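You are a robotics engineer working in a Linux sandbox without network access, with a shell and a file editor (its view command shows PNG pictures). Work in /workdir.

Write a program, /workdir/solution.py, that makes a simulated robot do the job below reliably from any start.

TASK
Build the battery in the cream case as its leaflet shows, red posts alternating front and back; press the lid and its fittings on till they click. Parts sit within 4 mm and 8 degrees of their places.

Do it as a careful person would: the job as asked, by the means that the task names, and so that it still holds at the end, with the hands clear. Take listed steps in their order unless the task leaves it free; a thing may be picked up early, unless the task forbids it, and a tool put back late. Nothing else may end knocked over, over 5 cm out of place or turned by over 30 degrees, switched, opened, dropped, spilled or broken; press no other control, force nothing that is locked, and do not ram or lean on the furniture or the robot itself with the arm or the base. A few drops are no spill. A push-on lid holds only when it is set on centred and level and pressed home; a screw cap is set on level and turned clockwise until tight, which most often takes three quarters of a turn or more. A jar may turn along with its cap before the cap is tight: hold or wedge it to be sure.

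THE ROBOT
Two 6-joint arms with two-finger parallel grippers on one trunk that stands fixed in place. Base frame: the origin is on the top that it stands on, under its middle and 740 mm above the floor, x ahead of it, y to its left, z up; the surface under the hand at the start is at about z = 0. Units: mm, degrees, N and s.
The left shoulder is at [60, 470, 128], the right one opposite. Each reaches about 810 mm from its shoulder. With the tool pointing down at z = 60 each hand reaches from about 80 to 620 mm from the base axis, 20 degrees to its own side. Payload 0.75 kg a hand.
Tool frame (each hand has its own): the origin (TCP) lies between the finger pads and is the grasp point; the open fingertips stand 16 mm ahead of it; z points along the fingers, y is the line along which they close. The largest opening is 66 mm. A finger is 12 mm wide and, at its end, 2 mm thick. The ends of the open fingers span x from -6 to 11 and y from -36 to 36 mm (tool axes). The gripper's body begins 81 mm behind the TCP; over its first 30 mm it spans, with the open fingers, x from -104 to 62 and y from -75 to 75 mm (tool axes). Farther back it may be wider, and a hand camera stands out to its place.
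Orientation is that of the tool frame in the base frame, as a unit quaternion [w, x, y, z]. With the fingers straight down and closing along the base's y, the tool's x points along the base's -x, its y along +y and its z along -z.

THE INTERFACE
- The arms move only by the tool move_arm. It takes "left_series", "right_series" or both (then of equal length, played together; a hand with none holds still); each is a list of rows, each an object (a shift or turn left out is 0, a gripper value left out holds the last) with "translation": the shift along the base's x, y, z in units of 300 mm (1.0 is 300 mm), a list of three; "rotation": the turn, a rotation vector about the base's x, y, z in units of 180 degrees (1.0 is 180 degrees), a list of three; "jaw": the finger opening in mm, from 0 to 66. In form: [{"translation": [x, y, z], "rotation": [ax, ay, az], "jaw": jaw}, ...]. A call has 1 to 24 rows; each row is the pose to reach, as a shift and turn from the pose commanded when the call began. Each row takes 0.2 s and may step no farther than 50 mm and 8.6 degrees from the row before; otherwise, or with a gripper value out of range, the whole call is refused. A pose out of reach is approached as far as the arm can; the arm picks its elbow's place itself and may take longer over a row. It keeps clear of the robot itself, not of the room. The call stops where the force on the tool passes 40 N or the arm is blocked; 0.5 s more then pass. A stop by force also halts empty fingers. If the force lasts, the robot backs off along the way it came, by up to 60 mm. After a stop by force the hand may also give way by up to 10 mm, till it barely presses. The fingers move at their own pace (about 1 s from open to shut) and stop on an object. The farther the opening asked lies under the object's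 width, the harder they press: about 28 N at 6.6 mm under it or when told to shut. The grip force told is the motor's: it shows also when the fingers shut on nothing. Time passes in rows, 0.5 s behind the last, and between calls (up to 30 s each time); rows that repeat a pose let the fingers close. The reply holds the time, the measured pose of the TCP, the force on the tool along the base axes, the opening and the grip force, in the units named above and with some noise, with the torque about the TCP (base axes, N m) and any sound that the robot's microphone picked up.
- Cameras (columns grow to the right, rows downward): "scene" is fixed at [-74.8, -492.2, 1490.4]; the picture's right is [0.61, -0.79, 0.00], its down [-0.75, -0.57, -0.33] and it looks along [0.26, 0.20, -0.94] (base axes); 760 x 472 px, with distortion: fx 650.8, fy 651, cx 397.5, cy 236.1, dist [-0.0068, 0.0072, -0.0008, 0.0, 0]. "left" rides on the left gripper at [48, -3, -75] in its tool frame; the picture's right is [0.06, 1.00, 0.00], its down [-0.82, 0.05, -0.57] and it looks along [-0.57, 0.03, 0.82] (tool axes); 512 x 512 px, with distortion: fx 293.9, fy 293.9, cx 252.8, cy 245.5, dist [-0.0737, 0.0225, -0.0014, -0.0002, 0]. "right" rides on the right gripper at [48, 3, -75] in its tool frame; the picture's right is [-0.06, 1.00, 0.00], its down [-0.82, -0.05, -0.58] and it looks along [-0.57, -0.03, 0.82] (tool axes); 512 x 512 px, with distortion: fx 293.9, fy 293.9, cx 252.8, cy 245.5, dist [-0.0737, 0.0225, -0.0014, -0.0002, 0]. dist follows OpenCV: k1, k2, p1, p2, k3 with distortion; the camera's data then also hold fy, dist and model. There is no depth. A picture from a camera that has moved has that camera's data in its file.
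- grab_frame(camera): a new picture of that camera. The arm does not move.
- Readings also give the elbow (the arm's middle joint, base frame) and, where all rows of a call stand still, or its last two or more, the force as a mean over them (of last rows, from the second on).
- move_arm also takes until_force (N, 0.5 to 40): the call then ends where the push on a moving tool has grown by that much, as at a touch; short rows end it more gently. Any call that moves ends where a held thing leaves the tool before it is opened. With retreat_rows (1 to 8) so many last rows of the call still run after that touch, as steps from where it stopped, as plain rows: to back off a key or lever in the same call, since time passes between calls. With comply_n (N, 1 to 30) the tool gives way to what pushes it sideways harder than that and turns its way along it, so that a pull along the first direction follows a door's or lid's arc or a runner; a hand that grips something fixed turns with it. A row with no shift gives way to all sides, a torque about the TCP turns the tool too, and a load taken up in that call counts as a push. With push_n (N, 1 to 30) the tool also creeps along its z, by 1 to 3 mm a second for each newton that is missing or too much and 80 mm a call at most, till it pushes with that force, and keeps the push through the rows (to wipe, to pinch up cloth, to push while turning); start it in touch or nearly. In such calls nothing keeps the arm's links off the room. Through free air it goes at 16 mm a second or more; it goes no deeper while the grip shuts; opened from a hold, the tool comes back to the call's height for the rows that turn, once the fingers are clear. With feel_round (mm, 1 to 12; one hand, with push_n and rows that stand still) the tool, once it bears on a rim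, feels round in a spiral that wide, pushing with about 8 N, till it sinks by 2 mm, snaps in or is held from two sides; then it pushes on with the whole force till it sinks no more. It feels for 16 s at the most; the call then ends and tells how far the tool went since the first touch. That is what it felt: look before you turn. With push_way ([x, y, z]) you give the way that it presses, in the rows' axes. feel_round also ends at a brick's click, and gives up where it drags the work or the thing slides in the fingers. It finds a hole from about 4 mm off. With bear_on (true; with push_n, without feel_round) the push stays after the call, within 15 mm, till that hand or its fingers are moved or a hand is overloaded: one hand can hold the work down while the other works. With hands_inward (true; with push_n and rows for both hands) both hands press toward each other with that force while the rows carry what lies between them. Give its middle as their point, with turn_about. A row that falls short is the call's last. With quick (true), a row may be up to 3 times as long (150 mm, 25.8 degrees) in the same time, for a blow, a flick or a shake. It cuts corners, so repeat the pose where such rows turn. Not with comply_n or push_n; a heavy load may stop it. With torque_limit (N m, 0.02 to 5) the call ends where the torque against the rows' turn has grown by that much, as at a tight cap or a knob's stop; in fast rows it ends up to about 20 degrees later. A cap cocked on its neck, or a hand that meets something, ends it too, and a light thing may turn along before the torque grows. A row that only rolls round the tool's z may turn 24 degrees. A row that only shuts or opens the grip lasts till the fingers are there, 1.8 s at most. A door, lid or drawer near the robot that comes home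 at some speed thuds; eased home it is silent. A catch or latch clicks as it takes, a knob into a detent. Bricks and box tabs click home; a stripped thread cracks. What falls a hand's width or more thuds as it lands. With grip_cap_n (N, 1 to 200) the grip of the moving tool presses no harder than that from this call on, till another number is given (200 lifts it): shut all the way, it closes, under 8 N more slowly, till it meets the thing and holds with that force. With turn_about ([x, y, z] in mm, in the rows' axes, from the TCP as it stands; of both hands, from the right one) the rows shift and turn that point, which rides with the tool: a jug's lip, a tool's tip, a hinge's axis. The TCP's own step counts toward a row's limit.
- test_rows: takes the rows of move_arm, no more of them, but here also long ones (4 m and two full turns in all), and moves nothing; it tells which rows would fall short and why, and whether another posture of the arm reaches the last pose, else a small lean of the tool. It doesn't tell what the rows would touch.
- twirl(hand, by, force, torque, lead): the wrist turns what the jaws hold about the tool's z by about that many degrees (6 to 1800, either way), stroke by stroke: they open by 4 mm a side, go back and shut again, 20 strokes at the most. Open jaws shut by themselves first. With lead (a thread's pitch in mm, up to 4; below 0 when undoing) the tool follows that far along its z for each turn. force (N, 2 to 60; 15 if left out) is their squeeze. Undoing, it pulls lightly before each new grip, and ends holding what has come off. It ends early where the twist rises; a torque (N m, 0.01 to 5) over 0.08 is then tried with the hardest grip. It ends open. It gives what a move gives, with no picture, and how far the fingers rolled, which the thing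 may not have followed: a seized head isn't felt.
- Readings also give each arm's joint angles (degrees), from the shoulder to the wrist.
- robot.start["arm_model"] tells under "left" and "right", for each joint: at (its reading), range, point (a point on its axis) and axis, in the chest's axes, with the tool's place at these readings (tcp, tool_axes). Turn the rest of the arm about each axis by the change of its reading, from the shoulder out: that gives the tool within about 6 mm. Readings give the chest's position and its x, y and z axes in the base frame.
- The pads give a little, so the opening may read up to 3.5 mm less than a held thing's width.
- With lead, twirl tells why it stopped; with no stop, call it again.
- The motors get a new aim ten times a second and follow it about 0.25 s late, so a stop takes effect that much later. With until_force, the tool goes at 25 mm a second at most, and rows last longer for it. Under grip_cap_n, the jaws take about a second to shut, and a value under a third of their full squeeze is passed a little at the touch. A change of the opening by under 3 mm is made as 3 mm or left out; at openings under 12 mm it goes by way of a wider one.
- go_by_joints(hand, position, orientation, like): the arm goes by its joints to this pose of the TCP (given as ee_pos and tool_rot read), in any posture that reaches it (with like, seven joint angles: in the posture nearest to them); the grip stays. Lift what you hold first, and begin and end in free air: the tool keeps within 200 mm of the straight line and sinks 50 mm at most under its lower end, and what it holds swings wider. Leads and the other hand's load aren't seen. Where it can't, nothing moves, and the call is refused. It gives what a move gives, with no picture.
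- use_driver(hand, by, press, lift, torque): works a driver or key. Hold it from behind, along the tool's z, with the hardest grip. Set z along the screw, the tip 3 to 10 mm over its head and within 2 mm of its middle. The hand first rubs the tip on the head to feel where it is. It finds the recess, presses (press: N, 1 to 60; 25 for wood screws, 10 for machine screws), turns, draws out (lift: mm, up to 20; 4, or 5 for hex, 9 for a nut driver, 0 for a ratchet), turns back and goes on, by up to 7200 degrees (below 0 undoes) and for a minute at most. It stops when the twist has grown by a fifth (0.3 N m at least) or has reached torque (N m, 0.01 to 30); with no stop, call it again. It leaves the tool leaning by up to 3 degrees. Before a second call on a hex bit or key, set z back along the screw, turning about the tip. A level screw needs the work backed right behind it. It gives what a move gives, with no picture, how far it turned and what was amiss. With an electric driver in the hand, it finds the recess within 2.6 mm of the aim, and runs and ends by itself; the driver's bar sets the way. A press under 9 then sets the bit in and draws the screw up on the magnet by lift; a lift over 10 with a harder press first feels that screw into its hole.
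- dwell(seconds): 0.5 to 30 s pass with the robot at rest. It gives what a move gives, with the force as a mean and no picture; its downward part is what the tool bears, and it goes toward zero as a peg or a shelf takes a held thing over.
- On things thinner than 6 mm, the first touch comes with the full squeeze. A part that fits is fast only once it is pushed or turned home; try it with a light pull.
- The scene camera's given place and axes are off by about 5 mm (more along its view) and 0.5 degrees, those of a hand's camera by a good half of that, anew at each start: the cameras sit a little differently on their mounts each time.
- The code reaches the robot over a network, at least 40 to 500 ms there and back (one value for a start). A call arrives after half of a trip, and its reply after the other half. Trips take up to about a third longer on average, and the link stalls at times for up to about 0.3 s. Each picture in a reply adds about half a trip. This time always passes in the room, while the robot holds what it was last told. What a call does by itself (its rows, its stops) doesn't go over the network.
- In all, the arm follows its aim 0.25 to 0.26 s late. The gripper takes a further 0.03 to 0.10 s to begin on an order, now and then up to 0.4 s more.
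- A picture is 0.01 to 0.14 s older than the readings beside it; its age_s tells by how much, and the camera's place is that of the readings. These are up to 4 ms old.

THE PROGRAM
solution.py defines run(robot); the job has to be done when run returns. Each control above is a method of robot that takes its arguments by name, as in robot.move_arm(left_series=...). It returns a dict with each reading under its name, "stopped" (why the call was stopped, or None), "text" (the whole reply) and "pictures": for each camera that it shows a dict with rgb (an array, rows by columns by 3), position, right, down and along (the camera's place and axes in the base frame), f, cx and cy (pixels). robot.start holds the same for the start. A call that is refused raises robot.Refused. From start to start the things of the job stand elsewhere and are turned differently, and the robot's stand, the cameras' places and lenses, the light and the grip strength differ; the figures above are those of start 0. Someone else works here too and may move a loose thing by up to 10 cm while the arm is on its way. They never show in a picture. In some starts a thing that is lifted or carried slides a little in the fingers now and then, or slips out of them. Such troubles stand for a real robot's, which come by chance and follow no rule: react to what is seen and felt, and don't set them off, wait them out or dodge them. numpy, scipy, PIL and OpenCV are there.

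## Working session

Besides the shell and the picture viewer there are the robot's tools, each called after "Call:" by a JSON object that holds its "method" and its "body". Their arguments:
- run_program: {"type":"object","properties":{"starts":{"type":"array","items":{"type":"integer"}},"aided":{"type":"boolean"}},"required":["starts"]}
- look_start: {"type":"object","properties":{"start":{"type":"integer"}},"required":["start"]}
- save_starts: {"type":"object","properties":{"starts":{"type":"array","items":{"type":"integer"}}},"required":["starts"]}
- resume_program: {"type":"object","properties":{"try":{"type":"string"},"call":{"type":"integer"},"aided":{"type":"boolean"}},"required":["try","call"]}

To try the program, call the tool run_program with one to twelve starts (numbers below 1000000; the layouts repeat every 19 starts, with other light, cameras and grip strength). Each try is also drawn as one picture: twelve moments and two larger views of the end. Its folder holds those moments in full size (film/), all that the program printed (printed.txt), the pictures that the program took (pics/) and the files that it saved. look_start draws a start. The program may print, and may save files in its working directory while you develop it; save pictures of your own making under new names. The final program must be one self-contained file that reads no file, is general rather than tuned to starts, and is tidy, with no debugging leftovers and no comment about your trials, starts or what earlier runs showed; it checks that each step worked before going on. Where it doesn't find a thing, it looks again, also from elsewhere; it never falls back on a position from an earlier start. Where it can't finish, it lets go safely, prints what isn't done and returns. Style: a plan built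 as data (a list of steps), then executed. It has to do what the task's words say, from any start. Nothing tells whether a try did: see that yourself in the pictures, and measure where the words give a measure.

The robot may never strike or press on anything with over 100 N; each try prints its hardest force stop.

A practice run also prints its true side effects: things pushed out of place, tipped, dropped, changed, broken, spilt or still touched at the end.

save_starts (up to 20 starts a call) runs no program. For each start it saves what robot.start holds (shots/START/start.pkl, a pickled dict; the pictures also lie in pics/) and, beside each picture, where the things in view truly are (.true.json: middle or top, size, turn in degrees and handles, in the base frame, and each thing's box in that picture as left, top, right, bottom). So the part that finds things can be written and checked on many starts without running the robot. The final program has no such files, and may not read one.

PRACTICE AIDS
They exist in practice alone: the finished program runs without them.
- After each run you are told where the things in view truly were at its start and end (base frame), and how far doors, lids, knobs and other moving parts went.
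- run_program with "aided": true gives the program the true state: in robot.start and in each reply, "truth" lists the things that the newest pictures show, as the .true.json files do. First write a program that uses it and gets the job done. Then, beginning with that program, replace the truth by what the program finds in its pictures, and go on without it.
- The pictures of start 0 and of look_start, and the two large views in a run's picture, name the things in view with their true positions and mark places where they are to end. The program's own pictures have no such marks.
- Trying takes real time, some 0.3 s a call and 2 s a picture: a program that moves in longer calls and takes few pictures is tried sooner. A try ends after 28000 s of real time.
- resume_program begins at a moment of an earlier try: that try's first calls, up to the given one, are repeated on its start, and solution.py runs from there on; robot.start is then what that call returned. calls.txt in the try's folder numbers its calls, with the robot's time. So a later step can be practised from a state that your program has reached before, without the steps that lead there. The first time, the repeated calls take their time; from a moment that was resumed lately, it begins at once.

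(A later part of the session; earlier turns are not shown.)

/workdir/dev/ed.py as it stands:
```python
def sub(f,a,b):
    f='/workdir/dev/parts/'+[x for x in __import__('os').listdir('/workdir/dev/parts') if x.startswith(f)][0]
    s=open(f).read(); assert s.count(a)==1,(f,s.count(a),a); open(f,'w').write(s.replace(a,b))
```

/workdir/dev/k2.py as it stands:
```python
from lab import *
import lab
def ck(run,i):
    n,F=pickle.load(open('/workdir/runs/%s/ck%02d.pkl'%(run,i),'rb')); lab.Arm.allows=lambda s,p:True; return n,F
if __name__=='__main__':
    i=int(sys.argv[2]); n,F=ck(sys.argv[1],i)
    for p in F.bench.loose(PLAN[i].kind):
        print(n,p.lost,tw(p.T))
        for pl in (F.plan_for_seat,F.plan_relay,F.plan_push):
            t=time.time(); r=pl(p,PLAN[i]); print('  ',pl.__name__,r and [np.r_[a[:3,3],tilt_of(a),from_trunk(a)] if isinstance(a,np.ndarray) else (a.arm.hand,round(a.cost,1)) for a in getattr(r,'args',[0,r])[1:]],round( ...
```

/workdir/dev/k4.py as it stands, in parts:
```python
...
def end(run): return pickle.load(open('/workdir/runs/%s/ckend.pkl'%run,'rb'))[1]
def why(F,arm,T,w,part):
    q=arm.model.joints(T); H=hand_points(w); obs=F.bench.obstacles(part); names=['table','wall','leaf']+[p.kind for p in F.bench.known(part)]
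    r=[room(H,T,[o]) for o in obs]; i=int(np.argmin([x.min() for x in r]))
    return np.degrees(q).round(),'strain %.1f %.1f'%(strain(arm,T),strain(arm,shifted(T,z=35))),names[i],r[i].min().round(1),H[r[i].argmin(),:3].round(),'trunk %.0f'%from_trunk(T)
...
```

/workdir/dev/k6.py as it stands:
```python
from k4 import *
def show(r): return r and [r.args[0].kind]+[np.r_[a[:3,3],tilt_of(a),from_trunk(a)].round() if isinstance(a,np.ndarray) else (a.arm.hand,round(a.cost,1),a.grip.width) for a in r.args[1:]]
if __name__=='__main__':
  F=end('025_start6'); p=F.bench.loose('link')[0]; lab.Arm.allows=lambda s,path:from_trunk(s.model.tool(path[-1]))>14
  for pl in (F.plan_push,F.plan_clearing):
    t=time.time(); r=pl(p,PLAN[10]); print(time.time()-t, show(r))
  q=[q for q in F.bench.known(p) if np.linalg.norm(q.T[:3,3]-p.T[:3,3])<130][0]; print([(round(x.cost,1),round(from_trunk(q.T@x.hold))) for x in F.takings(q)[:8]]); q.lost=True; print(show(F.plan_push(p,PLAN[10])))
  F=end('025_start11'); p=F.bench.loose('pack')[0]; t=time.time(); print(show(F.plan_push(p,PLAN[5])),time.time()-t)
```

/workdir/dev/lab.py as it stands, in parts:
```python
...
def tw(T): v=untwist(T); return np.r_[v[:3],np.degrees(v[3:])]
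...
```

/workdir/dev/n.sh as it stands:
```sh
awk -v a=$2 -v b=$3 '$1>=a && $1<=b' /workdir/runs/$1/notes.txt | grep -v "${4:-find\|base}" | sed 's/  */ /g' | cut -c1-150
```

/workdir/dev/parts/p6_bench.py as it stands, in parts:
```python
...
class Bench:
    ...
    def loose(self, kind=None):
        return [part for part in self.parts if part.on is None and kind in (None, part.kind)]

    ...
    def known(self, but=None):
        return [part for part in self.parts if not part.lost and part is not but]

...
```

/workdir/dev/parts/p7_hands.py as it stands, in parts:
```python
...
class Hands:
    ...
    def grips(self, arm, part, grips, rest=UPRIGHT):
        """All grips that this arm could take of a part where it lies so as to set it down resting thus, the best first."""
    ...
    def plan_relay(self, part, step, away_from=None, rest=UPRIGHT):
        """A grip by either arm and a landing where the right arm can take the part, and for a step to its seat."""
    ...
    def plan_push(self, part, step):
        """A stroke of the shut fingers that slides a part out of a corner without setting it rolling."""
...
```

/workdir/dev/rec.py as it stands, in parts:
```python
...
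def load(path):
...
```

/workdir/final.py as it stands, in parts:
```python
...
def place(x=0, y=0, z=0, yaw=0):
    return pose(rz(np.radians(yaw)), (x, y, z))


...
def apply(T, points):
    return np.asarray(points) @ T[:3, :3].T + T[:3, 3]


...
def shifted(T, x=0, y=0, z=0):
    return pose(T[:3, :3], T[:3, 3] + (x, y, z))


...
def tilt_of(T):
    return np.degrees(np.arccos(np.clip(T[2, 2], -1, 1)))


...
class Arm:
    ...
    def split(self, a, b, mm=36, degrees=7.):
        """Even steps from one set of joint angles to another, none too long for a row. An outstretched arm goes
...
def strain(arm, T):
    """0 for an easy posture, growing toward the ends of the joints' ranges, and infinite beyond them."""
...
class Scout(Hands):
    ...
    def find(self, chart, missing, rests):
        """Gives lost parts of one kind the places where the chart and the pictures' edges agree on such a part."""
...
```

Call:
{"method": "run_program", "body": {"starts": [53,23,20,24,26,28,29,31,32,33,35,36], "aided": true}}

```text
start 53: the program ran to its end; ended at 1481 s after 1208 calls; force stops 18, the hardest at 40 N; side effects: none; picture: runs/036_start53/film.png
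truly, at the start (base frame, mm): empty battery case middle [289.0, -246.0, 46.0], turned -90.0 degrees; plate pack middle [265.0, 84.0, 60.0], turned -90.0 degrees; plate pack middle [477.0, -39.0, 52.0], turned -21.0 degrees; plate pack middle [557.0, 89.0, 52.0], turned 112.0 degrees; plate pack middle [129.0, -51.0, 52.0], turned -140.0 degrees; plate pack middle [371.0, 22.0, 60.0], turned -90.0 degrees; plate pack middle [304.0, 192.0, 29.0], turned -130.0 degrees; cell link middle [383.0, -472.0, 5.0], turned -91.0 degrees; cell link middle [195.0, -298.0, 5.0], turned 20.0 degrees; cell link middle [218.0, -416.0, 5.0], turned 75.0 degrees; cell link middle [164.0, -191.0, 5.0], turned 154.0 degrees; terminal pillar middle [320.0, -101.0, 20.0], turned 21.0 degrees; terminal pillar middle [63.0, -313.0, 20.0], turned -134.0 degrees; blue battery lid middle [466.0, -262.0, 20.0], turned -89.0 degrees; yellow vent strip middle [471.0, -602.0, 10.0], turned 61.0 degrees; yellow vent strip middle [382.0, -211.0, 10.0], turned 74.0 degrees
truly, at the end (base frame, mm): empty battery case middle [289.0, -246.0, 46.0], turned -91.0 degrees; plate pack middle [290.0, -232.0, 57.0], turned -91.0 degrees; plate pack middle [289.0, -204.0, 57.0], turned 89.0 degrees; plate pack middle [289.0, -315.0, 57.0], turned 90.0 degrees; plate pack middle [288.0, -288.0, 57.0], turned -91.0 degrees; plate pack middle [290.0, -175.0, 57.0], turned -90.0 degrees; plate pack middle [289.0, -260.0, 57.0], turned 90.0 degrees; cell link middle [311.0, -302.0, 98.0], turned -91.0 degrees; cell link middle [312.0, -189.0, 98.0], turned 89.0 degrees; cell link middle [267.0, -216.0, 98.0], turned 88.0 degrees; cell link middle [312.0, -245.0, 98.0], turned -91.0 degrees; cell link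 middle [267.0, -273.0, 98.0], turned 89.0 degrees; terminal pillar middle [283.0, -244.0, 107.0], turned 83.0 degrees; terminal pillar middle [268.0, -174.0, 113.0], turned -105.0 degrees; blue battery lid middle [466.0, -262.0, 20.0], turned -89.0 degrees; yellow vent strip middle [471.0, -602.0, 10.0], turned 61.0 degrees
Stopped: no pillar is to be found. Not done: pillar on cell 6, lid, charge eye, vent strip at the + end, vent strip at the - end, red cap, black cap.

start 23: the program ran to its end; ended at 1468 s after 1127 calls; force stops 1, the hardest at 40 N; side effects: none; picture: runs/036_start23/film.png
truly, at the start (base frame, mm): empty battery case middle [241.0, -109.0, 46.0], turned 93.0 degrees; plate pack middle [240.0, 232.0, 52.0], turned -95.0 degrees; plate pack middle [180.0, 176.0, 56.0], turned 114.0 degrees; plate pack middle [464.0, 109.0, 52.0], turned -5.0 degrees; plate pack middle [509.0, 209.0, 52.0], turned 59.0 degrees; plate pack middle [154.0, 29.0, 52.0], turned -44.0 degrees; plate pack middle [371.0, 60.0, 60.0], turned -90.0 degrees; cell link middle [125.0, -64.0, 5.0], turned 79.0 degrees; cell link middle [87.0, -160.0, 5.0], turned 63.0 degrees; cell link middle [393.0, -543.0, 5.0], turned 119.0 degrees; cell link middle [333.0, -497.0, 5.0], turned -27.0 degrees; cell link middle [64.0, -345.0, 5.0], turned 42.0 degrees; terminal pillar middle [185.0, -369.0, 20.0], turned -127.0 degrees; terminal pillar middle [116.0, -360.0, 20.0], turned 177.0 degrees; blue battery lid middle [393.0, -108.0, 20.0], turned -63.0 degrees; yellow vent strip middle [318.0, -258.0, 10.0], turned 175.0 degrees
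truly, at the end (base frame, mm): empty battery case middle [242.0, -107.0, 46.0], turned 93.0 degrees; plate pack middle [242.0, -93.0, 57.0], turned -87.0 degrees; plate pack middle [240.0, -65.0, 57.0], turned 93.0 degrees; plate pack middle [244.0, -149.0, 57.0], turned -87.0 degrees; plate pack middle [240.0, -37.0, 57.0], turned -87.0 degrees; plate pack middle [245.0, -177.0, 57.0], turned 92.0 degrees; plate pack middle [243.0, -122.0, 57.0], turned 93.0 degrees; cell link middle [265.0, -134.0, 98.0], turned 93.0 degrees; cell link middle [219.0, -52.0, 98.0], turned 93.0 degrees; cell link middle [223.0, -163.0, 98.0], turned -87.0 degrees; terminal pillar middle [268.0, -176.0, 113.0], turned 114.0 degrees; blue battery lid middle [242.0, -107.0, 108.0], turned 93.0 degrees; yellow vent strip middle [235.0, -150.0, 129.0], turned 93.0 degrees; yellow vent strip middle [231.0, -66.0, 129.0], turned -87.0 degrees; green charge eye middle [267.0, -92.0, 127.0], turned 40.0 degrees; red post cap middle [268.0, -176.0, 127.0], turned -119.0 degrees
The battery is built.

start 20: the program ran to its end; ended at 1087 s after 887 calls; force stops 0; side effects: none; picture: runs/036_start20/film.png
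truly, at the start (base frame, mm): empty battery case middle [303.0, -92.0, 46.0], turned -88.0 degrees; plate pack middle [269.0, 170.0, 60.0], turned -87.0 degrees; plate pack middle [477.0, 61.0, 52.0], turned 176.0 degrees; plate pack middle [131.0, -44.0, 52.0], turned -66.0 degrees; plate pack middle [194.0, 285.0, 52.0], turned 21.0 degrees; plate pack middle [98.0, 188.0, 52.0], turned -84.0 degrees; plate pack middle [66.0, 80.0, 52.0], turned -119.0 degrees; cell link middle [406.0, -257.0, 5.0], turned 60.0 degrees; cell link middle [539.0, -408.0, 5.0], turned 94.0 degrees; cell link middle [235.0, -404.0, 5.0], turned 83.0 degrees; cell link middle [338.0, -435.0, 5.0], turned 134.0 degrees; cell link middle [333.0, -356.0, 5.0], turned -28.0 degrees; terminal pillar middle [54.0, -198.0, 20.0], turned -62.0 degrees; terminal pillar middle [281.0, -514.0, 20.0], turned -72.0 degrees; blue battery lid middle [435.0, -103.0, 20.0], turned -82.0 degrees; yellow vent strip middle [20.0, -282.0, 10.0], turned -38.0 degrees
truly, at the end (base frame, mm): empty battery case middle [302.0, -92.0, 46.0], turned -87.0 degrees; plate pack middle [304.0, -105.0, 57.0], turned 92.0 degrees; plate pack middle [300.0, -49.0, 57.0], turned 93.0 degrees; plate pack middle [305.0, -162.0, 57.0], turned 92.0 degrees; plate pack middle [304.0, -134.0, 57.0], turned -88.0 degrees; blue battery lid middle [302.0, -92.0, 108.0], turned -87.0 degrees; yellow vent strip middle [310.0, -50.0, 129.0], turned 92.0 degrees; yellow vent strip middle [313.0, -134.0, 129.0], turned -87.0 degrees; green charge eye middle [277.0, -107.0, 128.0], turned -39.0 degrees; red post cap middle [277.0, -23.0, 127.0], turned 136.0 degrees; black post cap middle [284.0, -163.0, 127.0], turned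 -119.0 degrees; refilled battery middle [298.0, 480.0, 58.0], turned -90.0 degrees; red terminal boot middle [343.0, 350.0, 15.0], turned -90.0 degrees; black terminal boot middle [343.0, 294.0, 15.0], turned -90.0 degrees; terminal spacer middle [230.0, 350.0, 5.0], turned -90.0 degrees; white vent filter middle [403.0, 322.0, 9.0], turned -90.0 degrees
The battery is built.

start 24: the program ran to its end; ended at 1160 s after 926 calls; force stops 1, the hardest at 44 N; side effects: none; picture: runs/036_start24/film.png
truly, at the start (base frame, mm): empty battery case middle [211.0, -153.0, 46.0], turned 172.0 degrees; plate pack middle [178.0, 197.0, 56.0], turned 92.0 degrees; plate pack middle [265.0, 122.0, 60.0], turned -90.0 degrees; plate pack middle [481.0, 125.0, 52.0], turned 150.0 degrees; plate pack middle [165.0, 119.0, 52.0], turned -152.0 degrees; plate pack middle [90.0, -47.0, 52.0], turned 4.0 degrees; plate pack middle [283.0, -24.0, 52.0], turned -159.0 degrees; cell link middle [418.0, -360.0, 5.0], turned 108.0 degrees; cell link middle [292.0, -323.0, 5.0], turned -134.0 degrees; cell link middle [121.0, -301.0, 5.0], turned 47.0 degrees; cell link middle [202.0, -302.0, 5.0], turned -174.0 degrees; cell link middle [181.0, -363.0, 5.0], turned 75.0 degrees; terminal pillar middle [362.0, -350.0, 20.0], turned 138.0 degrees; terminal pillar middle [415.0, -275.0, 20.0], turned 83.0 degrees; blue battery lid middle [382.0, -99.0, 20.0], turned -93.0 degrees; yellow vent strip middle [480.0, -258.0, 10.0], turned -89.0 degrees
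truly, at the end (base frame, mm): empty battery case middle [217.0, -143.0, 46.0], turned 174.0 degrees; plate pack middle [259.0, -147.0, 57.0], turned -6.0 degrees; plate pack middle [148.0, -135.0, 57.0], turned -6.0 degrees; plate pack middle [175.0, -138.0, 57.0], turned 174.0 degrees; plate pack middle [286.0, -151.0, 57.0], turned 174.0 degrees; plate pack middle [231.0, -144.0, 57.0], turned 174.0 degrees; cell link middle [248.0, -123.0, 98.0], turned -6.0 degrees; cell link middle [159.0, -157.0, 98.0], turned -6.0 degrees; terminal pillar middle [149.0, -112.0, 113.0], turned -105.0 degrees; blue battery lid middle [217.0, -143.0, 108.0], turned 174.0 degrees; yellow vent strip middle [174.0, -147.0, 129.0], turned -6.0 degrees; yellow vent strip middle [257.0, -157.0, 129.0], turned -6.0 degrees; green charge eye middle [206.0, -116.0, 128.0], turned -174.0 degrees; red post cap middle [289.0, -129.0, 127.0], turned -142.0 degrees; black post cap middle [149.0, -114.0, 127.0], turned -54.0 degrees; refilled battery middle [298.0, 480.0, 58.0], turned -90.0 degrees
The battery is built.

start 26: the program ran to its end; ended at 1220 s after 920 calls; force stops 0; side effects: none; picture: runs/036_start26/film.png
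truly, at the start (base frame, mm): empty battery case middle [273.0, -110.0, 46.0], turned -90.0 degrees; plate pack middle [140.0, -15.0, 52.0], turned 67.0 degrees; plate pack middle [98.0, 78.0, 52.0], turned -103.0 degrees; plate pack middle [188.0, -236.0, 52.0], turned -109.0 degrees; plate pack middle [458.0, 180.0, 52.0], turned 26.0 degrees; plate pack middle [123.0, 247.0, 52.0], turned 125.0 degrees; plate pack middle [355.0, -111.0, 52.0], turned 175.0 degrees; cell link middle [25.0, -336.0, 5.0], turned 40.0 degrees; cell link middle [133.0, -81.0, 5.0], turned -150.0 degrees; cell link middle [487.0, -331.0, 5.0], turned 123.0 degrees; cell link middle [397.0, -423.0, 5.0], turned 168.0 degrees; cell link middle [345.0, -371.0, 5.0], turned -133.0 degrees; terminal pillar middle [306.0, -438.0, 20.0], turned -120.0 degrees; terminal pillar middle [293.0, -280.0, 20.0], turned -165.0 degrees; blue battery lid middle [447.0, -106.0, 20.0], turned -89.0 degrees; yellow vent strip middle [189.0, -119.0, 10.0], turned 101.0 degrees
truly, at the end (base frame, mm): empty battery case middle [272.0, -111.0, 46.0], turned -90.0 degrees; plate pack middle [272.0, -96.0, 57.0], turned -90.0 degrees; plate pack middle [273.0, -68.0, 57.0], turned 90.0 degrees; plate pack middle [272.0, -180.0, 57.0], turned 90.0 degrees; plate pack middle [273.0, -125.0, 57.0], turned 90.0 degrees; cell link middle [295.0, -165.0, 98.0], turned -90.0 degrees; blue battery lid middle [272.0, -111.0, 108.0], turned -90.0 degrees; yellow vent strip middle [281.0, -69.0, 129.0], turned 90.0 degrees; yellow vent strip middle [282.0, -153.0, 129.0], turned 90.0 degrees; green charge eye middle [247.0, -125.0, 127.0], turned 32.0 degrees; red post cap middle [250.0, -41.0, 127.0], turned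 147.0 degrees; black post cap middle [251.0, -181.0, 127.0], turned -120.0 degrees; refilled battery middle [298.0, 480.0, 58.0], turned -90.0 degrees; terminal spacer middle [230.0, 350.0, 5.0], turned -90.0 degrees; black terminal boot middle [343.0, 294.0, 15.0], turned -90.0 degrees; brass thumb nut middle [284.0, 294.0, 6.0], turned -90.0 degrees
The battery is built.

start 28: the program ran to its end; ended at 1269 s after 886 calls; force stops 0; side effects: none; picture: runs/036_start28/film.png
truly, at the start (base frame, mm): empty battery case middle [273.0, -110.0, 46.0], turned -90.0 degrees; plate pack middle [106.0, 186.0, 52.0], turned -139.0 degrees; plate pack middle [181.0, 112.0, 56.0], turned 102.0 degrees; plate pack middle [232.0, 242.0, 52.0], turned -80.0 degrees; plate pack middle [396.0, 249.0, 56.0], turned -179.0 degrees; plate pack middle [453.0, 169.0, 52.0], turned -174.0 degrees; plate pack middle [175.0, -56.0, 52.0], turned -47.0 degrees; cell link middle [371.0, -309.0, 5.0], turned -118.0 degrees; cell link middle [259.0, -420.0, 5.0], turned -89.0 degrees; cell link middle [449.0, -393.0, 5.0], turned 8.0 degrees; cell link middle [175.0, -405.0, 5.0], turned 32.0 degrees; cell link middle [231.0, -516.0, 5.0], turned 40.0 degrees; terminal pillar middle [449.0, -327.0, 20.0], turned 87.0 degrees; terminal pillar middle [199.0, -351.0, 20.0], turned 155.0 degrees; blue battery lid middle [411.0, -115.0, 20.0], turned 85.0 degrees; yellow vent strip middle [283.0, -267.0, 10.0], turned -136.0 degrees
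truly, at the end (base frame, mm): empty battery case middle [274.0, -109.0, 46.0], turned -89.0 degrees; plate pack middle [275.0, -150.0, 57.0], turned -90.0 degrees; plate pack middle [274.0, -94.0, 57.0], turned -90.0 degrees; plate pack middle [273.0, -67.0, 57.0], turned 91.0 degrees; plate pack middle [276.0, -178.0, 57.0], turned 90.0 degrees; plate pack middle [275.0, -123.0, 57.0], turned 91.0 degrees; plate pack middle [275.0, -39.0, 57.0], turned -90.0 degrees; cell link middle [252.0, -81.0, 98.0], turned 91.0 degrees; cell link middle [298.0, -163.0, 98.0], turned -90.0 degrees; cell link middle [253.0, -136.0, 98.0], turned -90.0 degrees; cell link middle [296.0, -52.0, 98.0], turned -89.0 degrees; cell link middle [296.0, -107.0, 98.0], turned -90.0 degrees; terminal pillar middle [253.0, -178.0, 113.0], turned 148.0 degrees; terminal pillar middle [253.0, -38.0, 113.0], turned -24.0 degrees; blue battery lid middle [274.0, -109.0, 108.0], turned -90.0 degrees; yellow vent strip middle [284.0, -151.0, 129.0], turned 90.0 degrees
The battery is built.

start 29: the program ran to its end; ended at 1088 s after 932 calls; force stops 0; side effects: none; picture: runs/036_start29/film.png
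truly, at the start (base frame, mm): empty battery case middle [273.0, -110.0, 46.0], turned -90.0 degrees; plate pack middle [164.0, 249.0, 52.0], turned -96.0 degrees; plate pack middle [113.0, 180.0, 52.0], turned -159.0 degrees; plate pack middle [118.0, -257.0, 52.0], turned 111.0 degrees; plate pack middle [423.0, 256.0, 52.0], turned 107.0 degrees; plate pack middle [168.0, -53.0, 52.0], turned -93.0 degrees; plate pack middle [520.0, 169.0, 52.0], turned -108.0 degrees; cell link middle [213.0, -239.0, 5.0], turned -17.0 degrees; cell link middle [336.0, -401.0, 5.0], turned -152.0 degrees; cell link middle [475.0, -392.0, 5.0], turned 168.0 degrees; cell link middle [251.0, -301.0, 5.0], turned -158.0 degrees; cell link middle [351.0, -136.0, 5.0], turned -151.0 degrees; terminal pillar middle [403.0, -383.0, 20.0], turned 82.0 degrees; terminal pillar middle [155.0, -194.0, 20.0], turned -65.0 degrees; blue battery lid middle [439.0, -96.0, 20.0], turned -92.0 degrees; yellow vent strip middle [431.0, -289.0, 10.0], turned 87.0 degrees
truly, at the end (base frame, mm): empty battery case middle [274.0, -109.0, 46.0], turned -90.0 degrees; plate pack middle [275.0, -67.0, 57.0], turned 90.0 degrees; plate pack middle [274.0, -39.0, 57.0], turned -90.0 degrees; plate pack middle [274.0, -179.0, 57.0], turned 90.0 degrees; terminal pillar middle [251.0, -38.0, 113.0], turned 115.0 degrees; blue battery lid middle [274.0, -109.0, 108.0], turned -90.0 degrees; yellow vent strip middle [283.0, -151.0, 129.0], turned -90.0 degrees; yellow vent strip middle [283.0, -67.0, 129.0], turned 90.0 degrees; green charge eye middle [248.0, -123.0, 128.0], turned 92.0 degrees; red post cap middle [252.0, -39.0, 127.0], turned -21.0 degrees; black post cap middle [252.0, -179.0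, 127.0], turned 143.0 degrees; refilled battery middle [298.0, 480.0, 58.0], turned -90.0 degrees; red terminal boot middle [343.0, 350.0, 15.0], turned -90.0 degrees; brass thumb nut middle [284.0, 350.0, 6.0], turned -90.0 degrees; black terminal boot middle [343.0, 294.0, 15.0], turned -90.0 degrees; white vent filter middle [403.0, 322.0, 9.0], turned -90.0 degrees
The battery is built.

start 31: the program ran to its end; ended at 1460 s after 908 calls; force stops 0; side effects: none; picture: runs/036_start31/film.png
truly, at the start (base frame, mm): empty battery case middle [263.0, -86.0, 46.0], turned -87.0 degrees; plate pack middle [130.0, 113.0, 52.0], turned -44.0 degrees; plate pack middle [265.0, 122.0, 60.0], turned -90.0 degrees; plate pack middle [147.0, 230.0, 52.0], turned -101.0 degrees; plate pack middle [482.0, 208.0, 52.0], turned -17.0 degrees; plate pack middle [472.0, 96.0, 52.0], turned 159.0 degrees; plate pack middle [139.0, -34.0, 52.0], turned -8.0 degrees; cell link middle [111.0, -217.0, 5.0], turned -113.0 degrees; cell link middle [243.0, -244.0, 5.0], turned -122.0 degrees; cell link middle [388.0, -340.0, 5.0], turned -61.0 degrees; cell link middle [348.0, -220.0, 5.0], turned -174.0 degrees; cell link middle [251.0, -382.0, 5.0], turned -113.0 degrees; terminal pillar middle [162.0, -242.0, 20.0], turned -125.0 degrees; terminal pillar middle [469.0, -376.0, 20.0], turned 151.0 degrees; blue battery lid middle [444.0, -206.0, 20.0], turned 83.0 degrees; yellow vent strip middle [117.0, -329.0, 10.0], turned 11.0 degrees
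truly, at the end (base frame, mm): empty battery case middle [263.0, -86.0, 46.0], turned -87.0 degrees; plate pack middle [262.0, -72.0, 57.0], turned -86.0 degrees; plate pack middle [266.0, -128.0, 57.0], turned -86.0 degrees; plate pack middle [263.0, -100.0, 57.0], turned 94.0 degrees; plate pack middle [268.0, -156.0, 57.0], turned 93.0 degrees; plate pack middle [260.0, -45.0, 57.0], turned 94.0 degrees; plate pack middle [258.0, -16.0, 57.0], turned -87.0 degrees; cell link middle [284.0, -84.0, 98.0], turned 93.0 degrees; cell link middle [240.0, -60.0, 98.0], turned 93.0 degrees; cell link middle [282.0, -29.0, 98.0], turned -87.0 degrees; terminal pillar middle [246.0, -157.0, 113.0], turned -56.0 degrees; blue battery lid middle [263.0, -86.0, 108.0], turned -87.0 degrees; yellow vent strip middle [274.0, -128.0, 129.0], turned -87.0 degrees; yellow vent strip middle [270.0, -44.0, 129.0], turned -87.0 degrees; green charge eye middle [238.0, -102.0, 127.0], turned 48.0 degrees; red post cap middle [237.0, -18.0, 127.0], turned -158.0 degrees
The battery is built.

start 32: the program ran to its end; ended at 782 s after 595 calls; force stops 0; side effects: none; picture: runs/036_start32/film.png
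truly, at the start (base frame, mm): empty battery case middle [285.0, -188.0, 46.0], turned -101.0 degrees; plate pack middle [124.0, -203.0, 52.0], turned -13.0 degrees; plate pack middle [134.0, -97.0, 52.0], turned -127.0 degrees; plate pack middle [468.0, -64.0, 52.0], turned 59.0 degrees; plate pack middle [434.0, 160.0, 52.0], turned 140.0 degrees; plate pack middle [139.0, 61.0, 52.0], turned -23.0 degrees; plate pack middle [371.0, -40.0, 60.0], turned -90.0 degrees; cell link middle [191.0, -226.0, 5.0], turned 91.0 degrees; cell link middle [549.0, -480.0, 5.0], turned 140.0 degrees; cell link middle [280.0, -406.0, 5.0], turned 104.0 degrees; cell link middle [42.0, -348.0, 5.0], turned 160.0 degrees; cell link middle [376.0, -375.0, 5.0], turned 132.0 degrees; terminal pillar middle [287.0, -545.0, 20.0], turned 107.0 degrees; terminal pillar middle [426.0, -520.0, 20.0], turned 122.0 degrees; blue battery lid middle [426.0, -236.0, 20.0], turned -102.0 degrees; yellow vent strip middle [185.0, -358.0, 10.0], turned -179.0 degrees
truly, at the end (base frame, mm): empty battery case middle [285.0, -189.0, 46.0], turned -101.0 degrees; plate pack middle [297.0, -120.0, 57.0], turned -101.0 degrees; plate pack middle [287.0, -175.0, 57.0], turned -102.0 degrees; plate pack middle [283.0, -202.0, 57.0], turned 79.0 degrees; plate pack middle [271.0, -258.0, 57.0], turned 79.0 degrees; plate pack middle [292.0, -148.0, 57.0], turned 79.0 degrees; plate pack middle [276.0, -230.0, 57.0], turned -101.0 degrees; cell link middle [268.0, -156.0, 98.0], turned -101.0 degrees; cell link middle [296.0, -248.0, 98.0], turned -101.0 degrees; cell link middle [317.0, -138.0, 98.0], turned -101.0 degrees; cell link middle [42.0, -348.0, 5.0], turned 160.0 degrees; cell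 link middle [307.0, -192.0, 98.0], turned -101.0 degrees; terminal pillar middle [287.0, -545.0, 20.0], turned 107.0 degrees; terminal pillar middle [426.0, -520.0, 20.0], turned 122.0 degrees; blue battery lid middle [426.0, -236.0, 20.0], turned -102.0 degrees; yellow vent strip middle [185.0, -358.0, 10.0], turned -179.0 degrees
Stopped: no link can be gripped where it lies. Not done: link from cell 4 to 5, pillar on cell 1, pillar on cell 6, lid, charge eye, vent strip at the + end, vent strip at the - end, red cap, black cap.

start 33: the program ran to its end; ended at 1305 s after 937 calls; force stops 0; side effects: none; picture: runs/036_start33/film.png
truly, at the start (base frame, mm): empty battery case middle [257.0, -99.0, 46.0], turned -93.0 degrees; plate pack middle [282.0, 201.0, 60.0], turned -88.0 degrees; plate pack middle [172.0, 82.0, 52.0], turned 95.0 degrees; plate pack middle [101.0, -72.0, 52.0], turned 121.0 degrees; plate pack middle [159.0, 272.0, 52.0], turned 175.0 degrees; plate pack middle [124.0, 172.0, 52.0], turned 166.0 degrees; plate pack middle [434.0, 11.0, 52.0], turned -86.0 degrees; cell link middle [363.0, -438.0, 5.0], turned -72.0 degrees; cell link middle [439.0, -251.0, 5.0], turned -56.0 degrees; cell link middle [249.0, -454.0, 5.0], turned -48.0 degrees; cell link middle [455.0, -392.0, 5.0], turned -134.0 degrees; cell link middle [370.0, -286.0, 5.0], turned -87.0 degrees; terminal pillar middle [352.0, -103.0, 20.0], turned -125.0 degrees; terminal pillar middle [221.0, -393.0, 20.0], turned -169.0 degrees; blue battery lid middle [433.0, -110.0, 20.0], turned -90.0 degrees; yellow vent strip middle [106.0, -174.0, 10.0], turned 163.0 degrees
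truly, at the end (base frame, mm): empty battery case middle [257.0, -98.0, 46.0], turned -92.0 degrees; plate pack middle [257.0, -112.0, 57.0], turned 88.0 degrees; plate pack middle [259.0, -84.0, 57.0], turned -92.0 degrees; plate pack middle [259.0, -28.0, 57.0], turned -92.0 degrees; plate pack middle [254.0, -168.0, 57.0], turned 87.0 degrees; plate pack middle [258.0, -56.0, 57.0], turned 88.0 degrees; blue battery lid middle [257.0, -98.0, 108.0], turned -93.0 degrees; yellow vent strip middle [265.0, -140.0, 129.0], turned -93.0 degrees; yellow vent strip middle [268.0, -56.0, 129.0], turned 87.0 degrees; green charge eye middle [231.0, -110.0, 127.0], turned -20.0 degrees; red post cap middle [238.0, -27.0, 127.0], turned 46.0 degrees; black post cap middle [232.0, -167.0, 127.0], turned -93.0 degrees; refilled battery middle [298.0, 480.0, 58.0], turned -90.0 degrees; red terminal boot middle [343.0, 350.0, 15.0], turned -90.0 degrees; brass thumb nut middle [284.0, 350.0, 6.0], turned -90.0 degrees; terminal spacer middle [230.0, 350.0, 5.0], turned -90.0 degrees
The battery is built.

start 35: the program ran to its end; ended at 1081 s after 848 calls; force stops 0; side effects: none; picture: runs/036_start35/film.png
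truly, at the start (base frame, mm): empty battery case middle [267.0, -149.0, 46.0], turned -88.0 degrees; plate pack middle [202.0, 203.0, 56.0], turned 25.0 degrees; plate pack middle [133.0, 62.0, 56.0], turned 108.0 degrees; plate pack middle [121.0, -183.0, 52.0], turned 126.0 degrees; plate pack middle [46.0, 174.0, 52.0], turned 37.0 degrees; plate pack middle [45.0, -97.0, 52.0], turned -72.0 degrees; plate pack middle [518.0, 114.0, 52.0], turned 106.0 degrees; cell link middle [237.0, -480.0, 5.0], turned -13.0 degrees; cell link middle [538.0, -456.0, 5.0], turned 30.0 degrees; cell link middle [188.0, -346.0, 5.0], turned 15.0 degrees; cell link middle [85.0, -22.0, 5.0], turned -90.0 degrees; cell link middle [272.0, -303.0, 5.0], turned -82.0 degrees; terminal pillar middle [243.0, -542.0, 20.0], turned 115.0 degrees; terminal pillar middle [292.0, -416.0, 20.0], turned -115.0 degrees; blue battery lid middle [395.0, -218.0, 20.0], turned -104.0 degrees; yellow vent strip middle [369.0, -358.0, 10.0], turned -11.0 degrees
truly, at the end (base frame, mm): empty battery case middle [268.0, -148.0, 46.0], turned -88.0 degrees; plate pack middle [266.0, -107.0, 57.0], turned 92.0 degrees; plate pack middle [268.0, -134.0, 57.0], turned -88.0 degrees; cell link middle [290.0, -147.0, 98.0], turned 92.0 degrees; cell link middle [245.0, -121.0, 98.0], turned -88.0 degrees; cell link middle [248.0, -176.0, 98.0], turned -88.0 degrees; blue battery lid middle [268.0, -148.0, 108.0], turned -88.0 degrees; yellow vent strip middle [278.0, -190.0, 129.0], turned -88.0 degrees; yellow vent strip middle [275.0, -106.0, 129.0], turned -88.0 degrees; green charge eye middle [242.0, -163.0, 127.0], turned -29.0 degrees; red post cap middle [243.0, -79.0, 127.0], turned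 -17.0 degrees; black post cap middle [248.0, -219.0, 127.0], turned -80.0 degrees; refilled battery middle [248.0, 430.0, 58.0], turned -90.0 degrees; red terminal boot middle [293.0, 300.0, 15.0], turned -90.0 degrees; brass thumb nut middle [234.0, 300.0, 6.0], turned -90.0 degrees; leaflet middle [532.0, 430.0, 133.0], turned -90.0 degrees
The battery is built.

start 36: the program ran to its end; ended at 1478 s after 1325 calls; force stops 0; side effects: sb filter tipped; sb boot0 tipped; sb filter was pushed out of place; sb boot0 was pushed out of place; picture: runs/036_start36/film.png
truly, at the start (base frame, mm): empty battery case middle [309.0, -229.0, 46.0], turned -93.0 degrees; plate pack middle [132.0, 204.0, 52.0], turned 81.0 degrees; plate pack middle [137.0, -291.0, 52.0], turned 91.0 degrees; plate pack middle [61.0, -131.0, 52.0], turned 87.0 degrees; plate pack middle [413.0, 167.0, 52.0], turned 108.0 degrees; plate pack middle [489.0, 19.0, 52.0], turned 4.0 degrees; plate pack middle [445.0, -77.0, 52.0], turned 122.0 degrees; cell link middle [443.0, -385.0, 5.0], turned -25.0 degrees; cell link middle [345.0, -408.0, 5.0], turned -125.0 degrees; cell link middle [208.0, -338.0, 5.0], turned 73.0 degrees; cell link middle [216.0, -243.0, 5.0], turned -22.0 degrees; cell link middle [223.0, -104.0, 5.0], turned -28.0 degrees; terminal pillar middle [256.0, -376.0, 20.0], turned 158.0 degrees; terminal pillar middle [528.0, -463.0, 20.0], turned 57.0 degrees; blue battery lid middle [446.0, -213.0, 20.0], turned -90.0 degrees; yellow vent strip middle [367.0, -545.0, 10.0], turned 96.0 degrees
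truly, at the end (base frame, mm): empty battery case middle [309.0, -228.0, 46.0], turned -93.0 degrees; terminal pillar middle [291.0, -157.0, 113.0], turned -23.0 degrees; terminal pillar middle [283.0, -297.0, 113.0], turned -126.0 degrees; blue battery lid middle [309.0, -228.0, 108.0], turned -93.0 degrees; yellow vent strip middle [367.0, -545.0, 10.0], turned 96.0 degrees; yellow vent strip middle [211.0, -472.0, 10.0], turned 41.0 degrees; green charge eye middle [280.0, -239.0, 132.0], turned -128.0 degrees; red post cap middle [296.0, -516.0, 12.0], turned -46.0 degrees; black post cap middle [408.0, -455.0, 12.0], turned -105.0 degrees; refilled battery middle [298.0, 380.0, 58.0], turned -90.0 degrees; red terminal boot middle [335.0, 259.0, 13.0], turned -102.0 degrees; white vent filter middle [430.0, 319.0, 8.0], turned 30.0 degrees; long valve cover middle [398.0, 530.0, 7.0], turned -90.0 degrees; brass thumb nut middle [284.0, 250.0, 6.0], turned -90.0 degrees; terminal spacer middle [230.0, 250.0, 5.0], turned -90.0 degrees; leaflet middle [582.0, 380.0, 133.0], turned -90.0 degrees
Stopped: no eye is to be found. Not done: charge eye, vent strip at the + end, vent strip at the - end, red cap, black cap.
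```

```bash
cd /workdir/dev; timeout 550 python3 m4.py 036
```

```text
== 036_start20 90 cpu {'snap': 6} relays 5 push 0 sunk 20 lowered 19
    137  175 TROUBLE pack in cell 1 the pack slipped out of the fingers
   stop 136 in row 7 (right hand): the held thing left the tool; the commanded  [129, -42, 222] [78, 8, 0, 82, 5, 80, -35]
== 036_start23 202 cpu {'snap': 6} relays 9 push 3 sunk 24 lowered 22
    728  952 TROUBLE pillar on cell 6 the pillar is not where it was
    769 1024 TROUBLE pillar on cell 6 the pillar is not where it was
   1089 1426 TROUBLE black cap the black cap does not sit home
   stop 1084 in row 3 (right hand): the force on the tool passed its limit at 40 [262, -36, 156] [64, 24, 0, 70, 3, 85, 93]
== 036_start24 92 cpu {'snap': 6} relays 4 push 0 sunk 24 lowered 21
    442  594 TROUBLE link from cell 1 to 2 the link is not where it was
    811 1018 TROUBLE vent strip at the - end the strip cannot be seated as it is held
   stop 165 in row 5 (right hand): the force on the tool passed its limit at 44 [276, -162, 164] [65, 2, 0, 103, -21, 73, -103]
== 036_start26 91 cpu {'snap': 6} relays 6 push 0 sunk 19 lowered 19
    499  689 TROUBLE link from cell 2 to 3 the link is not where it was
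== 036_start28 105 cpu {'snap': 6} relays 4 push 0 sunk 21 lowered 20
    827 1188 TROUBLE black cap the black cap is not where it was
== 036_start29 90 cpu {'snap': 6} relays 5 push 0 sunk 26 lowered 19
    533  634 TROUBLE link from cell 2 to 3 the link is not where it was
== 036_start31 101 cpu {'snap': 6} relays 5 push 0 sunk 20 lowered 19
== 036_start32 114 cpu {} relays 2 push 0 sunk 10 lowered 10
    502  666 TROUBLE link from cell 4 to 5 no link can be gripped where it lies
    592  758 TROUBLE link from cell 4 to 5 no link can be gripped where it lies
== 036_start33 145 cpu {'snap': 6} relays 4 push 0 sunk 20 lowered 19
== 036_start35 94 cpu {'snap': 6} relays 5 push 0 sunk 19 lowered 19
== 036_start36 177 cpu {'snap': 1} relays 6 push 0 sunk 15 lowered 15
    350  450 TROUBLE pack in cell 6 the pack slipped out of the fingers
    381  510 TROUBLE pack in cell 6 something is in the way of the fingers
    391  522 TROUBLE pack in cell 6 something is in the way of the fingers
    719  909 TROUBLE charge eye the eye is not where it was
    739  930 TROUBLE charge eye the eye is not where it was
    769  960 TROUBLE charge eye the eye is not where it was
    841 1041 TROUBLE charge eye the eye does not sit home
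    844 1044 TROUBLE charge eye the eye is not where it was
   1044 1214 TROUBLE charge eye no eye is to be found
   1322 1468 TROUBLE charge eye no eye is to be found
   stop 349 in row 7 (left hand): the held thing left the tool; the commanded p [406, 170, 214] [41, 19, 0, 67, -1, 93, -34]
== 036_start53 410 cpu {} relays 6 push 1 sunk 12 lowered 12
    139  192 TROUBLE pack in cell 1 the pack slipped out of the fingers
    375  475 TROUBLE pack in cell 6 the left hand is stuck
    405  516 TROUBLE pack in cell 6 the left hand is stuck
    715  885 TROUBLE pillar on cell 6 the pillar slipped out of the fingers
    916 1100 TROUBLE pillar on cell 6 no pillar is to be found
   1205 1446 TROUBLE pillar on cell 6 no pillar is to be found
   stop 138 in row 7 (right hand): the held thing left the tool; the commanded  [130, -47, 214] [77, 19, 0, 68, 7, 101, 41]
   stop 371 in row 7 (left hand): the force on the tool passed its limit at 40  [527, 77, 78] [52, 49, 0, 50, -40, 72, -96]
   stop 372 in row 7 (left hand): the force on the tool passed its limit at 40  [528, 74, 100] [52, 49, 0, 47, -39, 75, -98]
   stop 373 in row 6 (left hand): the force on the tool passed its limit at 40  [528, 73, 109] [52, 49, 0, 45, -39, 76, -98]
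   stop 374 in row 6 (left hand): the force on the tool passed its limit at 40  [529, 73, 113] [52, 49, 0, 44, -39, 77, -98]
   stop 375 in row 6 (left hand): the force on the tool passed its limit at 40  [529, 72, 116] [52, 48, 0, 44, -39, 77, -98]
   stop 376 in row 13 (left hand): the force on the tool passed its limit at 40 [528, 73, 157] [52, 48, 0, 37, -39, 83, -103]
   stop 377 in row 7 (left hand): the force on the tool passed its limit at 40  [526, 73, 161] [52, 48, 0, 37, -38, 83, -102]
   stop 401 in row 7 (left hand): the force on the tool passed its limit at 40  [547, 87, 70] [52, 52, 0, 51, -51, 71, -93]
   stop 402 in row 7 (left hand): the force on the tool passed its limit at 40  [549, 86, 92] [52, 52, 0, 47, -50, 74, -96]
   stop 403 in row 6 (left hand): the force on the tool passed its limit at 40  [549, 87, 102] [52, 51, 0, 46, -50, 75, -97]
   stop 404 in row 6 (left hand): the force on the tool passed its limit at 40  [547, 88, 101] [52, 51, 0, 47, -50, 76, -98]
   stop 405 in row 6 (left hand): the force on the tool passed its limit at 40  [546, 90, 100] [52, 51, 0, 47, -50, 76, -98]
   stop 406 in row 10 (left hand): the force on the tool passed its limit at 40 [548, 89, 140] [52, 50, 0, 41, -50, 80, -103]
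   stop 407 in row 6 (left hand): the force on the tool passed its limit at 40  [545, 91, 135] [52, 50, 0, 43, -50, 80, -102]
   stop 408 in row 6 (left hand): the force on the tool passed its limit at 40  [543, 93, 133] [52, 50, 0, 44, -50, 80, -102]
   stop 430 in row 7 (left hand): the force on the tool passed its limit at 40  [544, 87, 67] [52, 52, 0, 51, -51, 72, -93]
   stop 431 in row 7 (left hand): the force on the tool passed its limit at 40  [546, 86, 86] [52, 52, 0, 48, -50, 74, -97]
   stop 432 in row 6 (left hand): the force on the tool passed its limit at 40  [545, 87, 89] [52, 52, 0, 47, -50, 76, -98]
   stop 714 in row 11 (right hand): the held thing left the tool; the commanded [284, -264, 220] [47, -13, 0, 106, -6, 84, -108]
```

```bash
cd /workdir/dev; ls -d ../runs/*start13 ../runs/*start32; cat > q2.py <<'E'
from k2 import *
from k4 import why,end
from k6 import show
F=end('036_start32'); B=F.bench; p=B.loose('link')[0]; arm=B.right; print(tw(p.T),len(p.tried))
print([(q.kind,q.T[:2,3].round()) for q in B.known(p) if np.linalg.norm(q.T[:3,3]-p.T[:3,3])<200],arm.wall)
k=KINDS['link']
G=F.grips(arm,p,k.grips+k.spare_grips); print(len(G))
for g in G[:8]: print(g.grip.width,round(g.cost,1),*why(F,arm,p.T@g.hold,g.grip.opening,p))
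for pl in (F.plan_relay,F.plan_push): print(show(pl(p,PLAN[10])))
L=load('/workdir/runs/036_start32/log.pkl')
T=[(i,r['text'][-100:]) for i,(n,k,r) in enumerate(L) if n=='test_rows' and 480<i<503]; print(len(T),T[-3:])
E
timeout 500 python3 q2.py | cut -c1-500 | head -50
```

```text
../runs/027_start13
../runs/036_start32
[  42.77 -344.74   -1.71    0.08   -0.44  160.46] 0
[('strip', array([ 187., -354.]))] -679.3333470635116
0
None
None
0 []
```

```bash
cd /workdir/dev; grep -n "relay link\|push\|TROUBLE\|direct \[ *4[0-9]\.\|END" ../runs/027_start13/notes.txt | cut -c1-200;  grep "find link" ../runs/036_start32/notes.txt | cut -c1-150; cat >> q2.py <<'E'
O=p.T
for T in (O,place(42,-348,0,160)):
  p.T=T; out=[]
  for g in k.grips+k.spare_grips:
    for h,c in g.holds:
        if tilt_of(T@h)>125 and np.isfinite(strain(arm,T@h)): out.append((g.width,round(tilt_of(T@h)),*why(F,arm,T@h,g.opening+2,p)))
  for o in sorted(out,key=lambda o:-min(o[5],float(o[7].split()[1])))[:5]: print(*o)
  print(show(F.plan_relay(p,PLAN[10])),show(F.plan_push(p,PLAN[10])))
E
timeout 500 python3 q2.py | cut -c1-500 | tail -12
```

```text
103: 227  330 TROUBLE pack in cell 2 the pack cannot be seated as it is held
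178: 381  548 TROUBLE link from cell 1 to 2 the link slipped out of the fingers
232: 489  695   relay link [  42.68 -344.47   -0.7     0.16   -0.47  160.2 ] right 46 160 [ 120. -120.    0.    0.    0.  120.]
255: 541  771   relay link [ 191.74 -221.75   -0.48   -0.4    -0.14   91.48] right 46 170 [ 136. -136.    0.    0.    0.  120.]
350: 692  985 TROUBLE charge eye the right arm cannot get down to the eye
460: 897 1275 END cpu 94
 126  165    find link 0.78 0.79 768 [ 552.41 -471.88   -0.39   -0.14    0.34  140.03]
 126  165    find link 0.74 0.78 738 [ 377.81 -368.55   -0.38    0.06    0.29  132.29]
 126  165    find link 0.74 0.82 743 [ 191.81 -221.46   -0.2    -0.35   -0.19   91.51]
 126  165    find link 0.63 0.74 724 [ 282.22 -400.95   -0.56   -0.01    0.09  104.61]
 126  165    find link 0.55 0.3 594 [ 383.62 -553.05    8.51   53.07   89.84   89.04]
 126  165    find link 0.4 0.85 464 [  42.23 -344.9    -1.74    0.12   -0.13  160.23]
46 160 [ 88. -11. 151.   4.  60.  11.] strain 0.2 0.0 table -0.2 [ -3. -32.  16.] trunk 15
46 170 [ 92. -20. 156.   1.  53.  17.] strain 0.6 0.3 table -0.2 [ -3. -32.  16.] trunk 6
17 150 [129.  -4. 149. -20.  64. -22.] strain 0.1 0.0 table -0.2 [-3. 16. 16.] trunk 2
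17 150 [128.  -5. 149. -20.  64. 158.] strain 0.1 0.0 table -0.3 [  8. -16.  16.] trunk -0
46 180 [ 98. -29. 162.  -3.  48.  26.] strain 1.4 inf table -5.3 [ 62.  -9. -95.] trunk -9
None None
46 160 [ 88. -11. 151.   4.  60.  12.] strain 0.2 0.0 table 1.5 [ -3. -30.  16.] trunk 12
17 150 [129.  -5. 149. -19.  64. -22.] strain 0.1 0.0 table 1.5 [ -3. -14.  16.] trunk 2
46 170 [ 92. -20. 157.   1.  54.  17.] strain 0.7 0.3 table -0.2 [ 14. -40.   0.] trunk 3
17 150 [129.  -6. 149. -20.  65. 158.] strain 0.1 0.0 table 1.5 [  8. -14.  16.] trunk -1
17 150 [127.  -7. 151. -21.  64. -23.] strain 0.2 0.1 table 1.4 [12. 21.  6.] trunk -11
['link', ('right', np.float64(2.3), 46), array([ 104., -152.,    0.,    0.,   75.])] ['link', array([  56., -347.,   23.,  158.,   11.]), array([  68., -314.,   23.,  158.,   45.])]
```

```bash
cd /workdir/dev; cat > e92.py <<'E'
from ed import sub
sub('p8','''                    self.find(chart, missing, kind.falls if fallen else [UPRIGHT])
''','''                    self.find(chart, missing, kind.falls if fallen else [UPRIGHT])
        for part in bench.known(bench.case):
            part.T = shifted(part.T, z=-min(apply(part.T, KINDS[part.kind].points)[:, 2].min() + .3, 0))
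''')
E
python3 e92.py; ./n.sh 036_start36 330 440 base; cat m5.py; cat crop.py | head -30
```

```text
 331 426 inspect 0.45 51 [-0.13 -0.01 -0.2 0.09 -0.01 0.35]
 331 426 STEP 5 pack in cell 6 cpu 48
 333 426 relay pack [407.73 167.21 0.32 0.2 -0.22 108.03] left 58 180 [152. 8. 0. 0. 0. 120.]
 337 436 confirm pack 0.69 171 0.69 172 [-0.07 -0.23 0.59 -0.03 0. 0.18]
 339 438 confirm pack 0.68 347 0.66 175 [-0.17 -0.11 -0.03 -0.09 0.04 -0.04]
 347 444 confirm pack 0.73 163 0.73 163 [-0.22 -0.3 -0.33 -0.04 0.02 0.01]
 350 450 TROUBLE pack in cell 6 the pack slipped out of the fingers
 351 451 anchor jump [-0.36 0.18 2.99 0.2 0.28 -0. ] 451.0
 370 470 find pack 0.39 0.34 607 [ 501.53 232.12 2.16 -0.3 -0.02 -179.81]
 370 470 find pack 0.27 0.22 623 [ 501.8 -171.84 -9.6 -6.93 -6.3 -137.83]
 370 470 find pack 0.26 0.35 588 [502.23 275.19 5.92 -1.06 -1.03 -0.37]
 370 470 find pack 0.44 0.34 508 [496.28 235.36 8. 0.27 0.14 179.74]
 370 470 find pack 0.2 0.24 611 [477.19 281.63 1.34 0.05 -0.06 51.28]
 370 470 find pack 0.29 0.3 772 [496.85 220.82 7.86 -0.08 -0.11 171.59]
 370 470 find pack 0.3 0.32 539 [493.03 259.75 3.76 -0.11 0.21 0.06]
 370 470 find pack 0.3 0.36 573 [503.65 275.05 0.19 0.12 0.31 177.4 ]
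 370 470 find pack 0.32 0.31 674 [499.48 219.66 5.61 -0.04 -0.1 -5.18]
 370 470 find pack 0.29 0.33 726 [493.72 213.88 2.57 -1.78 -3.34 -0.35]
 370 470 find pack 0.19 0.19 552 [ 498.76 -187.04 10.47 -4.69 8.34 -165.84]
 370 470 find pack 0.19 0.2 875 [ 512.24 -139.74 10.27 0.02 -0.04 -28.63]
 370 470 find pack 0.16 0.19 535 [ 492.17 -164.88 -7.42 -0.02 0.03 -167.97]
 370 470 find pack 0.54 0.61 875 [380.12 161.85 11.74 -66.7 -70.83 -66.56]
 371 470 relay pack [380.12 161.85 11.74 -66.7 -70.83 -66.56] left 58 180 [152. 8. 0. 0. 0. 60.]
 375 503 confirm pack 0.65 137 0.65 137 [ 1.37 -0.51 0.68 -0.41 0.6 0.5 ]
 377 505 confirm pack 0.59 307 0.61 169 [-0.81 1.02 -0.64 0.2 -0.51 -0.35]
 381 510 TROUBLE pack in cell 6 something is in the way of the fingers
 383 513 relay pack [380.62 161.92 12.29 -66.87 -70.57 -66.64] left 58 170 [ 152. -24. 0. -0. -0. -120.]
 386 516 confirm pack 0.61 173 0.61 173 [-0.14 2.98 -6.75 -7.79 0.02 -2.22]
 388 519 confirm pack 0.62 341 0.64 169 [ 0.17 -0.1 -0.22 -0.19 -0.43 0.85]
 391 522 TROUBLE pack in cell 6 something is in the way of the fingers
 392 524 relay pack [383.86 155.15 12.29 -72.34 -67.99 -73.37] left 58 170 [152. -24. 0. 0. 0. 60.]
 395 529 confirm pack 0.61 153 0.6 153 [-0.2 0.38 -0.34 -0.68 0.02 -1.04]
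 397 531 confirm pack 0.62 323 0.66 170 [ 0. -0.05 0.1 -0.25 -0.03 1.03]
 404 537 confirm pack 0.64 336 0.6 166 [0.02 0.04 0.36 0.03 0.22 0.56]
 413 549 held 0.19 -> 0.68 [-4.84 0.02 -0.54 -0.33 -1.17 0.37]
 422 561 confirm pack 0.64 156 0.65 156 [-0.25 -0.2 -0.28 -0.14 0.21 0.02]
 422 561 direct [150.98 -24.8 -0.54 -0.1 0.15 59.83] 0.7 170
 427 574 confirm pack 0.68 175 0.69 175 [ 0.2 -0.49 0.52 0.03 -0.33 0.01]
 429 575 confirm pack 0.65 348 0.62 172 [ 0.09 -0. 0.15 -0.06 0.02 0.03]
 436 581 confirm pack 0.62 168 0.63 168 [-0.1 -0.3 0.12 -0.1 0.02 0.04]
 439 584 held 0.62 -> 0.65 [-0.26 0.19 0.53 0.18 -0.02 -0.09]
"""m5.py RUN a b hand kind: calls with the truth of the nearest part"""
from lab import *
L=load('/workdir/runs/'+sys.argv[1]+'/log.pkl'); h=sys.argv[4]; off=int(os.environ.get('OFF',0)); p=np.zeros(3)
for i in range(int(sys.argv[2]),int(sys.argv[3])):
    n,k,r=L[i-off]; rows=k.get(h+'_series',[]); p=np.array(r.get(h+'_ee_pos',p))
    c=sorted([t for t in r.get('truth') or [] if sys.argv[5] in t['name']],key=lambda t:np.linalg.norm(t['centre']-p))[:1]
    if h+'_ee_pos' in r: print(i,len(rows),p.round(),np.round(r[h+'_wrist_force']),r[h+'_width'],r[h+'_gripper_force'],(r['stopped'] or '')[8:17],r.get('heard',''),[{k:v for k,v in t.items() if k in ('centre','yaw','tilt')} for t in c])
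"""crop.py RUN kind calls: crops round the held/nearest part of a kind, plain above and drawn below"""
from show import *
V=views(sys.argv[1]); kind=sys.argv[2]; k=float(os.environ.get('K',2)); R=int(os.environ.get('R',75)); A=[];B=[]
for c in map(int,sys.argv[3:]):
    n=min(V,key=lambda n:abs(n-c)); v=V[n]
    P=[(not held,np.linalg.norm(T[:3,3]-apply(v.T@inv(v.eye),(0,0,30))),T) for kd,T,lost,on,held in v.parts if kd==kind and T is not None]; T=min(P,key=lambda p:p[:2])[2]
    u=v.pixels(apply(T,KINDS[kind].middle)).clip(R,511-R).astype(int); sl=np.s_[int((u[1]-R)*k):int((u[1]+R)*k),int((u[0]-R)*k):int((u[0]+R)*k)]
    im=np.ascontiguousarray(draw(v,[(KINDS[kind].shape,T)],k,crop=False)[sl]); cv2.putText(im,str(n),(5,20),0,.6,(255,255,0),2); B.append(im)
    A.append(cv2.resize(np.array(v.rgb),None,fx=k,fy=k,interpolation=cv2.INTER_CUBIC)[sl])
save(vcat([hcat(A),hcat(B)]) if os.environ.get('BOTH') else hcat(B))
```

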